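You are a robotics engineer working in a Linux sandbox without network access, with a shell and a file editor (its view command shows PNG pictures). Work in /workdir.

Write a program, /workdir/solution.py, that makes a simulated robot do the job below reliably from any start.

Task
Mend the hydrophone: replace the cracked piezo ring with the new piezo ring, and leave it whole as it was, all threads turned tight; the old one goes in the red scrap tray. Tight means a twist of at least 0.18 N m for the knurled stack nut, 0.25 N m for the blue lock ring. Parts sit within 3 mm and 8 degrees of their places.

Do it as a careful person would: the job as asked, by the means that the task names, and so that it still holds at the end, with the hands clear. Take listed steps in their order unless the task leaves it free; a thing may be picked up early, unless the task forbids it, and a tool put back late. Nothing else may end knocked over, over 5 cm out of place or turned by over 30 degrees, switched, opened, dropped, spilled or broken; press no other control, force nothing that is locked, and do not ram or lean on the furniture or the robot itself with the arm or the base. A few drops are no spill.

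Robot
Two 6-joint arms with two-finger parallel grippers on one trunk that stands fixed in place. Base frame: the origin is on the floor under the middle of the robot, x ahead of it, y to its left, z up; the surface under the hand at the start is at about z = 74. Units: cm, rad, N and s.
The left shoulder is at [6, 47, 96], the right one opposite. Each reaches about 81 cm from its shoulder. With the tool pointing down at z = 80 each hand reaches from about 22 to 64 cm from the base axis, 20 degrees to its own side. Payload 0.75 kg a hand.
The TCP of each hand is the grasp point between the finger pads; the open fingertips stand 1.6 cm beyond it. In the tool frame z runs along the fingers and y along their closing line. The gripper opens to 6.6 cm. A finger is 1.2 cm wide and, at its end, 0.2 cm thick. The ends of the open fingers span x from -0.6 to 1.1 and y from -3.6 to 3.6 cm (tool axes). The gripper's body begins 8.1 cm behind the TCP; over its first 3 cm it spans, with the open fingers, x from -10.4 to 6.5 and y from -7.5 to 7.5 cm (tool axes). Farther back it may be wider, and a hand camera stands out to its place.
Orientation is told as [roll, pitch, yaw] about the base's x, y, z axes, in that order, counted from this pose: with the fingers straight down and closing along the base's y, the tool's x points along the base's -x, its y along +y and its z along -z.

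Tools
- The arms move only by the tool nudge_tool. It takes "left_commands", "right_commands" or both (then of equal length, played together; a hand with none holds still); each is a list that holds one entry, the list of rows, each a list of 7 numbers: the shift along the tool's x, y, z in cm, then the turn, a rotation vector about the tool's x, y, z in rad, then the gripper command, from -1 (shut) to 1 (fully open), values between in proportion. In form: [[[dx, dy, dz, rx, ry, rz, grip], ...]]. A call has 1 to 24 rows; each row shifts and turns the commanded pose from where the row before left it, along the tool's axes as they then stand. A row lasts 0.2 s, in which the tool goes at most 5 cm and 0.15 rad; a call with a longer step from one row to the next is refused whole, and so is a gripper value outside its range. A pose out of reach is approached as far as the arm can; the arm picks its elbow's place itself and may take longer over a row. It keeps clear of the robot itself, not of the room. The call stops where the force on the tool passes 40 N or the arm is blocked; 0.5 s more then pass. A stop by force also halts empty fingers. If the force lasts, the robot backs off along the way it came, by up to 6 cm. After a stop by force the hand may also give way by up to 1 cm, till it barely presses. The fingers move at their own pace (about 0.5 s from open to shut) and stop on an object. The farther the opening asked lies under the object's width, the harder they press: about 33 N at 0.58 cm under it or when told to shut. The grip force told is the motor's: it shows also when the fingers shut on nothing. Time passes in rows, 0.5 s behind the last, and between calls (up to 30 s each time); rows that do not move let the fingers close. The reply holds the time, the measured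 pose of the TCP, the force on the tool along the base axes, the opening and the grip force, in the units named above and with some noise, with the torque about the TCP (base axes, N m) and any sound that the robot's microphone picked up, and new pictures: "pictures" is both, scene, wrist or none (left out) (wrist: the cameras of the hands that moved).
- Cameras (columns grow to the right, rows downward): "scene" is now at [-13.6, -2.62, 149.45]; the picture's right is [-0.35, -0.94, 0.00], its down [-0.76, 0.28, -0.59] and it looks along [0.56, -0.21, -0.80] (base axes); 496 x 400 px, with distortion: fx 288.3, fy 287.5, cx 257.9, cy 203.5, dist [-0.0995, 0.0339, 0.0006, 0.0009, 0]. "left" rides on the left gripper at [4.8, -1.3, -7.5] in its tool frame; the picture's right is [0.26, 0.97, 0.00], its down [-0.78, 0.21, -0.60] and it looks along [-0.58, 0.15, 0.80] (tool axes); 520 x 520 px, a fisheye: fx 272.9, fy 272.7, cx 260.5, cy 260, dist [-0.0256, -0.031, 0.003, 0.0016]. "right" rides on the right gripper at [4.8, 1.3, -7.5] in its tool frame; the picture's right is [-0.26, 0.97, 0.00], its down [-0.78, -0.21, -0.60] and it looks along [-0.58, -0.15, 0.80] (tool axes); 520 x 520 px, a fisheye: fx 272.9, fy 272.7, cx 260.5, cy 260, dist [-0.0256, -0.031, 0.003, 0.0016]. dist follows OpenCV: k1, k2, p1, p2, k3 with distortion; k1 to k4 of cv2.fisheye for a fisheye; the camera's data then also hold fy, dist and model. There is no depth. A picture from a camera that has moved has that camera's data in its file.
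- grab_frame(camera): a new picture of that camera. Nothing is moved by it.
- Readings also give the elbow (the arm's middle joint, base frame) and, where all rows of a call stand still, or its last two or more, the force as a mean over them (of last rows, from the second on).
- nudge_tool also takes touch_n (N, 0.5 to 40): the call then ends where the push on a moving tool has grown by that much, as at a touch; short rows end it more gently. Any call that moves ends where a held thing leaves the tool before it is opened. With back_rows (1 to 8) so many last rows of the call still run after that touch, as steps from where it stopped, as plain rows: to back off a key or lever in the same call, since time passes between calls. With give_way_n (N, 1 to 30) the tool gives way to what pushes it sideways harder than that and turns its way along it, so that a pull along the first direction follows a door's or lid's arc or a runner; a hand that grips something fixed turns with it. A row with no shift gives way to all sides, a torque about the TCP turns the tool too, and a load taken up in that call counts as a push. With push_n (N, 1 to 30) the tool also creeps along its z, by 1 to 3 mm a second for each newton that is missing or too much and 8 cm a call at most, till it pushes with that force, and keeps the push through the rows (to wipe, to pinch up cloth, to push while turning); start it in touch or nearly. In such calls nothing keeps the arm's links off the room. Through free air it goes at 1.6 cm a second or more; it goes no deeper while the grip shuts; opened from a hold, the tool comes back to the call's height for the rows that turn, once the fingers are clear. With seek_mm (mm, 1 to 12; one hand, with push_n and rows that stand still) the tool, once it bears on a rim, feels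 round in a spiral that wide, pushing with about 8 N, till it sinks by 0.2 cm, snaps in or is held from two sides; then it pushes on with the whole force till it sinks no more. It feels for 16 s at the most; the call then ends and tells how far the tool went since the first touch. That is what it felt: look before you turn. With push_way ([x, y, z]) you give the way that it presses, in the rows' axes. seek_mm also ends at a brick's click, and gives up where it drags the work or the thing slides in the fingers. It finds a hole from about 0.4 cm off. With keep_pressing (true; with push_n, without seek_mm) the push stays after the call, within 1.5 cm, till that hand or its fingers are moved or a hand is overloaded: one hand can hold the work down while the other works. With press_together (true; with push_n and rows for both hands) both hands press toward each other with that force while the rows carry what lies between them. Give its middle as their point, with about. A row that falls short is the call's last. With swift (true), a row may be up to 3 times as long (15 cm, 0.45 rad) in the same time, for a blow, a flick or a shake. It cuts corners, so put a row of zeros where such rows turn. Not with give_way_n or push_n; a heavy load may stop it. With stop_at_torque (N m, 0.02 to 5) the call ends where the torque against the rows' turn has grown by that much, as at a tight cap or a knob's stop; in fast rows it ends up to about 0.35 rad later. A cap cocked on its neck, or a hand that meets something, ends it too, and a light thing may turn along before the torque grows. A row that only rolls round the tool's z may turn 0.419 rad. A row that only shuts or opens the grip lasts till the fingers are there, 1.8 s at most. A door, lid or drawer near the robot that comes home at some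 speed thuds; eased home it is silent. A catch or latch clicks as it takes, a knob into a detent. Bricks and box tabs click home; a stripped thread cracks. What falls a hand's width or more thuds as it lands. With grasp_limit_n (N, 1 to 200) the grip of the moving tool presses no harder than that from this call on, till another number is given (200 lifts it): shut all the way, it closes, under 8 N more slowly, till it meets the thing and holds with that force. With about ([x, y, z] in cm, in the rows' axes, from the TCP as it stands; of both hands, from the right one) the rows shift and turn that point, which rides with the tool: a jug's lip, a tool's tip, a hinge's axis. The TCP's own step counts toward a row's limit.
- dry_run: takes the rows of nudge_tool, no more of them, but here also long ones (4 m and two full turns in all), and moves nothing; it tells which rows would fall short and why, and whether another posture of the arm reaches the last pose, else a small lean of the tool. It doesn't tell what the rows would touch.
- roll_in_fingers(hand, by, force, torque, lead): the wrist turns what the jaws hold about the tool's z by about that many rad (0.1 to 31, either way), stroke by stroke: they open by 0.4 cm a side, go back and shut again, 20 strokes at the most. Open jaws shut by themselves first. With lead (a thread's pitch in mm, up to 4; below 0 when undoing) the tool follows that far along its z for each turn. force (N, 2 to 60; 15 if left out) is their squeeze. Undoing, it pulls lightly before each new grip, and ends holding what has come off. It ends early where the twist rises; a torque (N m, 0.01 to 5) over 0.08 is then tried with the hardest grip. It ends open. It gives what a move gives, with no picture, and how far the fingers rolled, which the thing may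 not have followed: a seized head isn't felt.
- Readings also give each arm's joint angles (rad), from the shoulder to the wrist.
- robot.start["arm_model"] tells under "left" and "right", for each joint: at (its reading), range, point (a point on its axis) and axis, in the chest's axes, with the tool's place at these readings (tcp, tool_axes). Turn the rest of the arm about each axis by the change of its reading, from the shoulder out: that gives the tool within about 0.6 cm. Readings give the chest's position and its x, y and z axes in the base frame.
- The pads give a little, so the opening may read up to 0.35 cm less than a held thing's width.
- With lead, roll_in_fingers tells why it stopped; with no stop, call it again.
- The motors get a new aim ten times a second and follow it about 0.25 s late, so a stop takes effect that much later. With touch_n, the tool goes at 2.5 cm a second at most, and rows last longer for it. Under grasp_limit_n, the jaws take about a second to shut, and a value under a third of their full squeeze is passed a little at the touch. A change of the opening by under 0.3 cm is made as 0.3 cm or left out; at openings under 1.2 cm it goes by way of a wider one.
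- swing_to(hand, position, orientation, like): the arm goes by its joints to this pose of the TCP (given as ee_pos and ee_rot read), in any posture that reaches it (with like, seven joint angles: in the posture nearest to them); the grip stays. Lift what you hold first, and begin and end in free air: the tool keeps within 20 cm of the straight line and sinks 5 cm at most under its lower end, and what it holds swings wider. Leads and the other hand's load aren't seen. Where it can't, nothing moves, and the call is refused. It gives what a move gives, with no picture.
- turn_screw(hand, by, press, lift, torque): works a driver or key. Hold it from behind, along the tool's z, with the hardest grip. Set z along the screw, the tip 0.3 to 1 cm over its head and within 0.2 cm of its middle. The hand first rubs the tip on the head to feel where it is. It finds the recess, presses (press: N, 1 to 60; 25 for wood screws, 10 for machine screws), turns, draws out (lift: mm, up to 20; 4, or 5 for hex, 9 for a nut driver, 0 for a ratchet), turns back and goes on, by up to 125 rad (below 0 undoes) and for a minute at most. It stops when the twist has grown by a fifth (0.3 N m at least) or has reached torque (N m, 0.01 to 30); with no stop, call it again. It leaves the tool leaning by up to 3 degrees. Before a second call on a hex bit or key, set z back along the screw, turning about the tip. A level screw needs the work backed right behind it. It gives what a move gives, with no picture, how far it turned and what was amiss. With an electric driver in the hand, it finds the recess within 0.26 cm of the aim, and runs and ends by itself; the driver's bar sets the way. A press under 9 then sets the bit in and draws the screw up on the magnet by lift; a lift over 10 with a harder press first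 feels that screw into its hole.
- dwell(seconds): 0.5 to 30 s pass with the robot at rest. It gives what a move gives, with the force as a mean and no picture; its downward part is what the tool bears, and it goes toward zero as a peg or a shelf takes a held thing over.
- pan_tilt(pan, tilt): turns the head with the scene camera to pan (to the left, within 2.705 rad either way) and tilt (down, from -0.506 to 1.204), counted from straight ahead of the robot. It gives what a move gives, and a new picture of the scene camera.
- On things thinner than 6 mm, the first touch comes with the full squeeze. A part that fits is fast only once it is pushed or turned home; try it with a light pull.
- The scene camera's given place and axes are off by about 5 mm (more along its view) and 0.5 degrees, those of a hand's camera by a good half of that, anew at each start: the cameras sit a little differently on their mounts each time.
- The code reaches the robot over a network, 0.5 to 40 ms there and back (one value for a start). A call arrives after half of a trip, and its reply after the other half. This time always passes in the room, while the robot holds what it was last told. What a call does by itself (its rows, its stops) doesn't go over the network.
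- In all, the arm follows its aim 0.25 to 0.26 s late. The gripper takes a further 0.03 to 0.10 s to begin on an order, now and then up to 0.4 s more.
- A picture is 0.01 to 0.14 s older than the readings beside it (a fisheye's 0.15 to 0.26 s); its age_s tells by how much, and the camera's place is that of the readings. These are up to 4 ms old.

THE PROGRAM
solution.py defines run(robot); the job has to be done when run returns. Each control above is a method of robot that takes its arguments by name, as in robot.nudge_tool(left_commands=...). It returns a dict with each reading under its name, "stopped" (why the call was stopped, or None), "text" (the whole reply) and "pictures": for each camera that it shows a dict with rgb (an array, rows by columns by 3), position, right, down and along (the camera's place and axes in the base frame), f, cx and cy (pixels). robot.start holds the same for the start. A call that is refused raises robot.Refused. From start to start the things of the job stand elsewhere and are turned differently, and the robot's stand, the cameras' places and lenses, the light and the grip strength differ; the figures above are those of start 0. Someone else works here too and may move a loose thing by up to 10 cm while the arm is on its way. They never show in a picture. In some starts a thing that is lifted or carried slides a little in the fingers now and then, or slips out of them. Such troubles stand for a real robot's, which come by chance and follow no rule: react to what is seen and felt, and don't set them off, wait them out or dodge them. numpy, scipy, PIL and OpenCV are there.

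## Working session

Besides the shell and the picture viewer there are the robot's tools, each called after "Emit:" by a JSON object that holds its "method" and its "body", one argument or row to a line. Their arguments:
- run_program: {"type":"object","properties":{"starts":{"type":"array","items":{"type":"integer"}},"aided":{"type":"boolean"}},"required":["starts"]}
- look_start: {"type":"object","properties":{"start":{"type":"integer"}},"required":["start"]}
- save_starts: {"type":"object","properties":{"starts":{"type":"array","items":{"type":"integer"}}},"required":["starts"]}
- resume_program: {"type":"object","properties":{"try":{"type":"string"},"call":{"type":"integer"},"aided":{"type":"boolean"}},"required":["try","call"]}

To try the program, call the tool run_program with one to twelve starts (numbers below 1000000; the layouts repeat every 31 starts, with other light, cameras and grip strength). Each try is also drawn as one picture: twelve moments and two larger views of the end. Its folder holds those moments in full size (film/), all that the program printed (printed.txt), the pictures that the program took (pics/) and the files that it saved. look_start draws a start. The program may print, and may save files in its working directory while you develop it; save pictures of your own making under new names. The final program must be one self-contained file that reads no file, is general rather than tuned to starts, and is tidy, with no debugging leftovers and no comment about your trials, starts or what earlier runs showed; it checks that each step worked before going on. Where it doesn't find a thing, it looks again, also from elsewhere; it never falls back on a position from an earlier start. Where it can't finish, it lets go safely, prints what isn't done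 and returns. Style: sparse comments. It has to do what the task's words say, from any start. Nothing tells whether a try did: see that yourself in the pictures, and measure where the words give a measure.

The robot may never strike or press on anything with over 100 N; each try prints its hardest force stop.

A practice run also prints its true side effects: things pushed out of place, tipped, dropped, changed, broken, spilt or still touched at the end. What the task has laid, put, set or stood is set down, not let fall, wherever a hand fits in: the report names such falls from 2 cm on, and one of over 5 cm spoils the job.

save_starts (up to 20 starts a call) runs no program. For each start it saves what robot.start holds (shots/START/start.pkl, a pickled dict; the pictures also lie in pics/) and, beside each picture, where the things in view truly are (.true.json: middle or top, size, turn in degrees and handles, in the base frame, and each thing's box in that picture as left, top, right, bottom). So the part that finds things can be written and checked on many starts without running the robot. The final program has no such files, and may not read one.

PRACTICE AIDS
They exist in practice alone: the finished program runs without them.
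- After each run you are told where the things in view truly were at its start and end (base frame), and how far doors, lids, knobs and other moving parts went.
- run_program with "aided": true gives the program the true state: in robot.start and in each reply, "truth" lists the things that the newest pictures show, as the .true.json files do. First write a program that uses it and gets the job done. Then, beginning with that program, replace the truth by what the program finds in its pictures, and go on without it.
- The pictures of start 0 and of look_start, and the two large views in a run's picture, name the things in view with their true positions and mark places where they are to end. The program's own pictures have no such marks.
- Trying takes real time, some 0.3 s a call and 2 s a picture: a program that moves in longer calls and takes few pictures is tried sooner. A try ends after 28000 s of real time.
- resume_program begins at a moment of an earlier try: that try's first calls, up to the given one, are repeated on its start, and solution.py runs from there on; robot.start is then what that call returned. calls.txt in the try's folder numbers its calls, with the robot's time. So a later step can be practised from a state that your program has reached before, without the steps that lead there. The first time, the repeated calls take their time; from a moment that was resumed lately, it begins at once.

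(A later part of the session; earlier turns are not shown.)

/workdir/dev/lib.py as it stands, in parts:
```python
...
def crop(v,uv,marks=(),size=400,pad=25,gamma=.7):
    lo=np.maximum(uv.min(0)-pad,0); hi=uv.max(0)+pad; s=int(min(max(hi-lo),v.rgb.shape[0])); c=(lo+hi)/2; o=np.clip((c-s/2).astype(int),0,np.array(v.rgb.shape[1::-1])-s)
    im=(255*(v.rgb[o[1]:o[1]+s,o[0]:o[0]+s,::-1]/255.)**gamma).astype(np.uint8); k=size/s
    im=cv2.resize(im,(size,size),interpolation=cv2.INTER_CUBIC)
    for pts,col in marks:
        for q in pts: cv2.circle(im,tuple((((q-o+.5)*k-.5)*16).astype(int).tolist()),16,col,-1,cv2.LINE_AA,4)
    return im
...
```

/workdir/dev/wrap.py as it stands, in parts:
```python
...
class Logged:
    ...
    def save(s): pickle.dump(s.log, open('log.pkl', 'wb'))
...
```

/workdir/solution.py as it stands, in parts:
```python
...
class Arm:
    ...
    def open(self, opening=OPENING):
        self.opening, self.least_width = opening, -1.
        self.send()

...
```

```bash
cd /workdir; python - <<'E'
from PIL import Image, ImageDraw
S=[124,127,128,130,131,133,135,137,140,154,51,82]
import glob
out=Image.new('RGB',(4*400,3*330))
for i,s in enumerate(S):
    im=Image.open(sorted(glob.glob(f'runs/048_start{s}/film/*.png'))[-1]).convert('RGB'); w,h=im.size
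    c=im.crop((int(w*.33),int(h*.28),int(w*.73),int(h*.69))).resize((400,330),Image.LANCZOS); ImageDraw.Draw(c).text((4,4),str(s),fill='yellow'); out.paste(c,(i%4*400,i//4*330))
out.save('/tmp/ends.png')
E
cmp solution.py runs/048_start82/solution.py && echo "solution.py is the file that was run"; cat runs/048_*/printed.txt | sort | uniq -c
```

```text
solution.py is the file that was run
     12 The hydrophone is mended.
      1 Trying again: the left hand was stopped at [35.6 -2.2 90.4]: out of reach.
      1 Trying again: the right hand lost its load at [ 40.7 -19.5  86.7].
      1 Trying again: the right hand lost its load at [ 46.7 -18.   87.9].
      2 Trying again: the yellow cage could not be gripped to turn it.
```

View /tmp/ends.png

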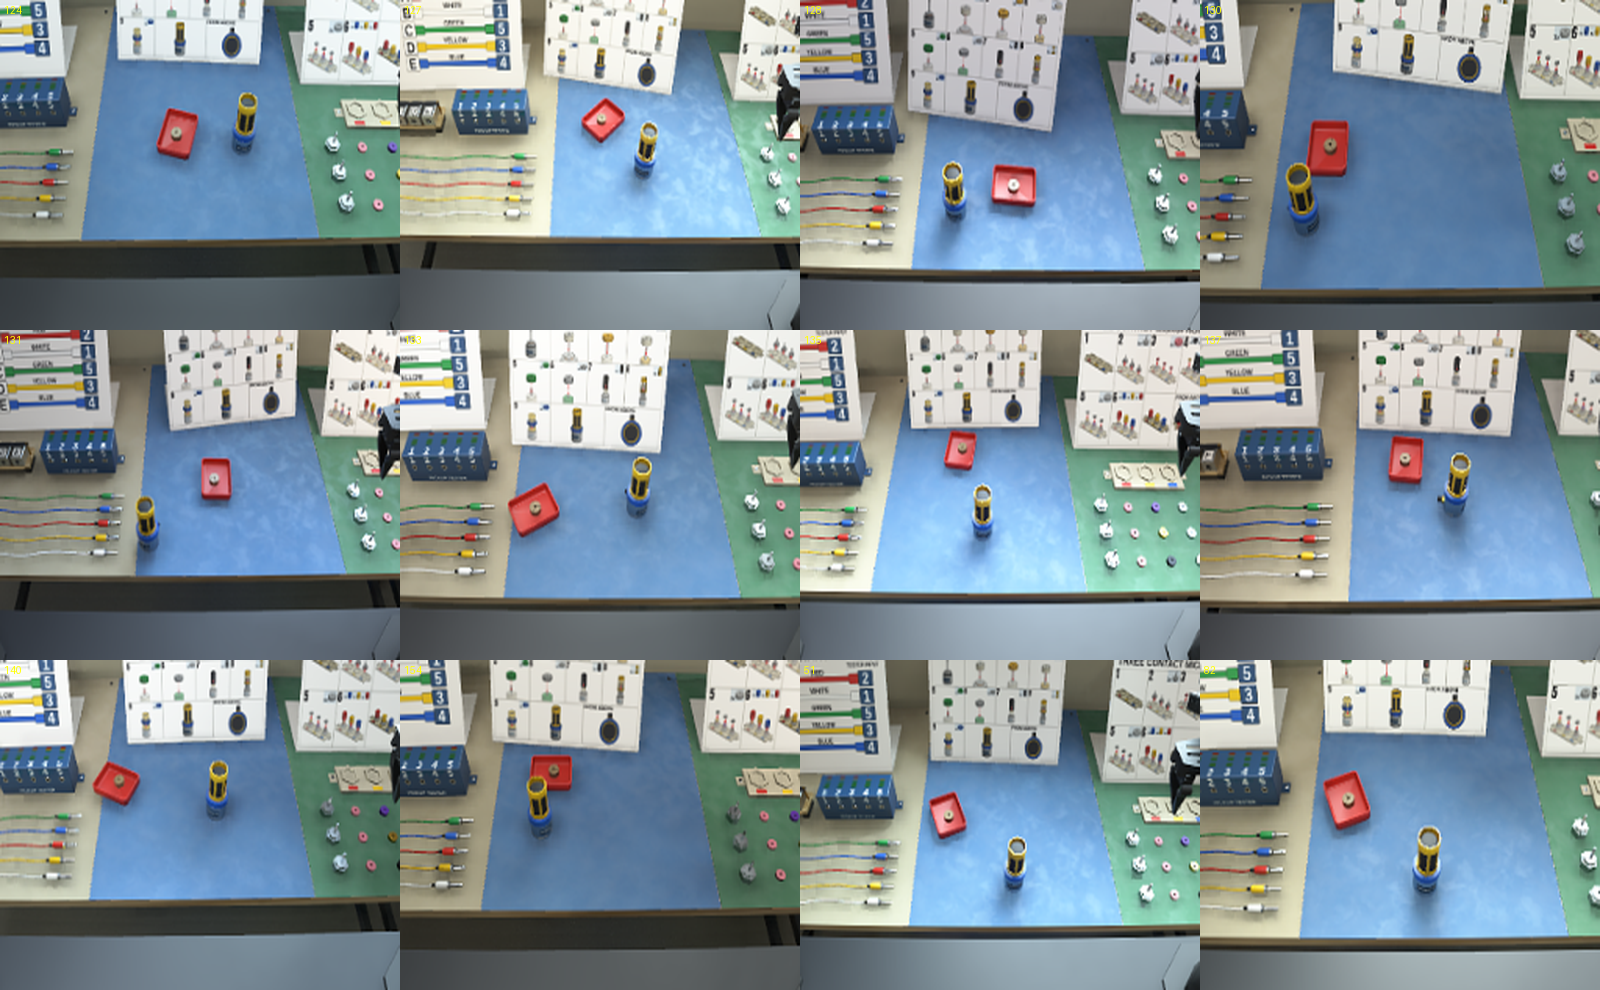

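View /workdir/runs/048_start131/film.png

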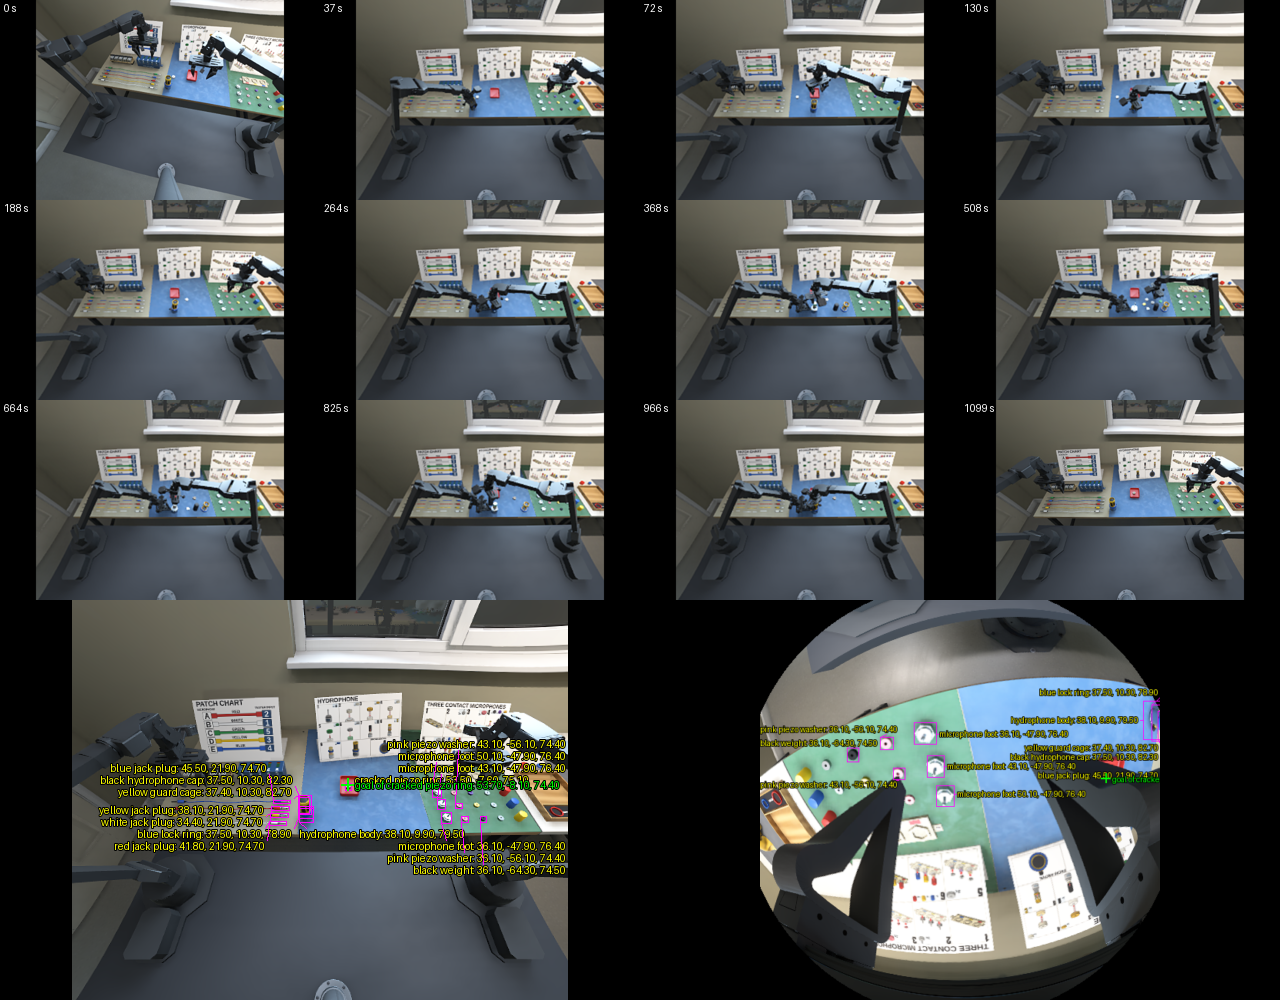

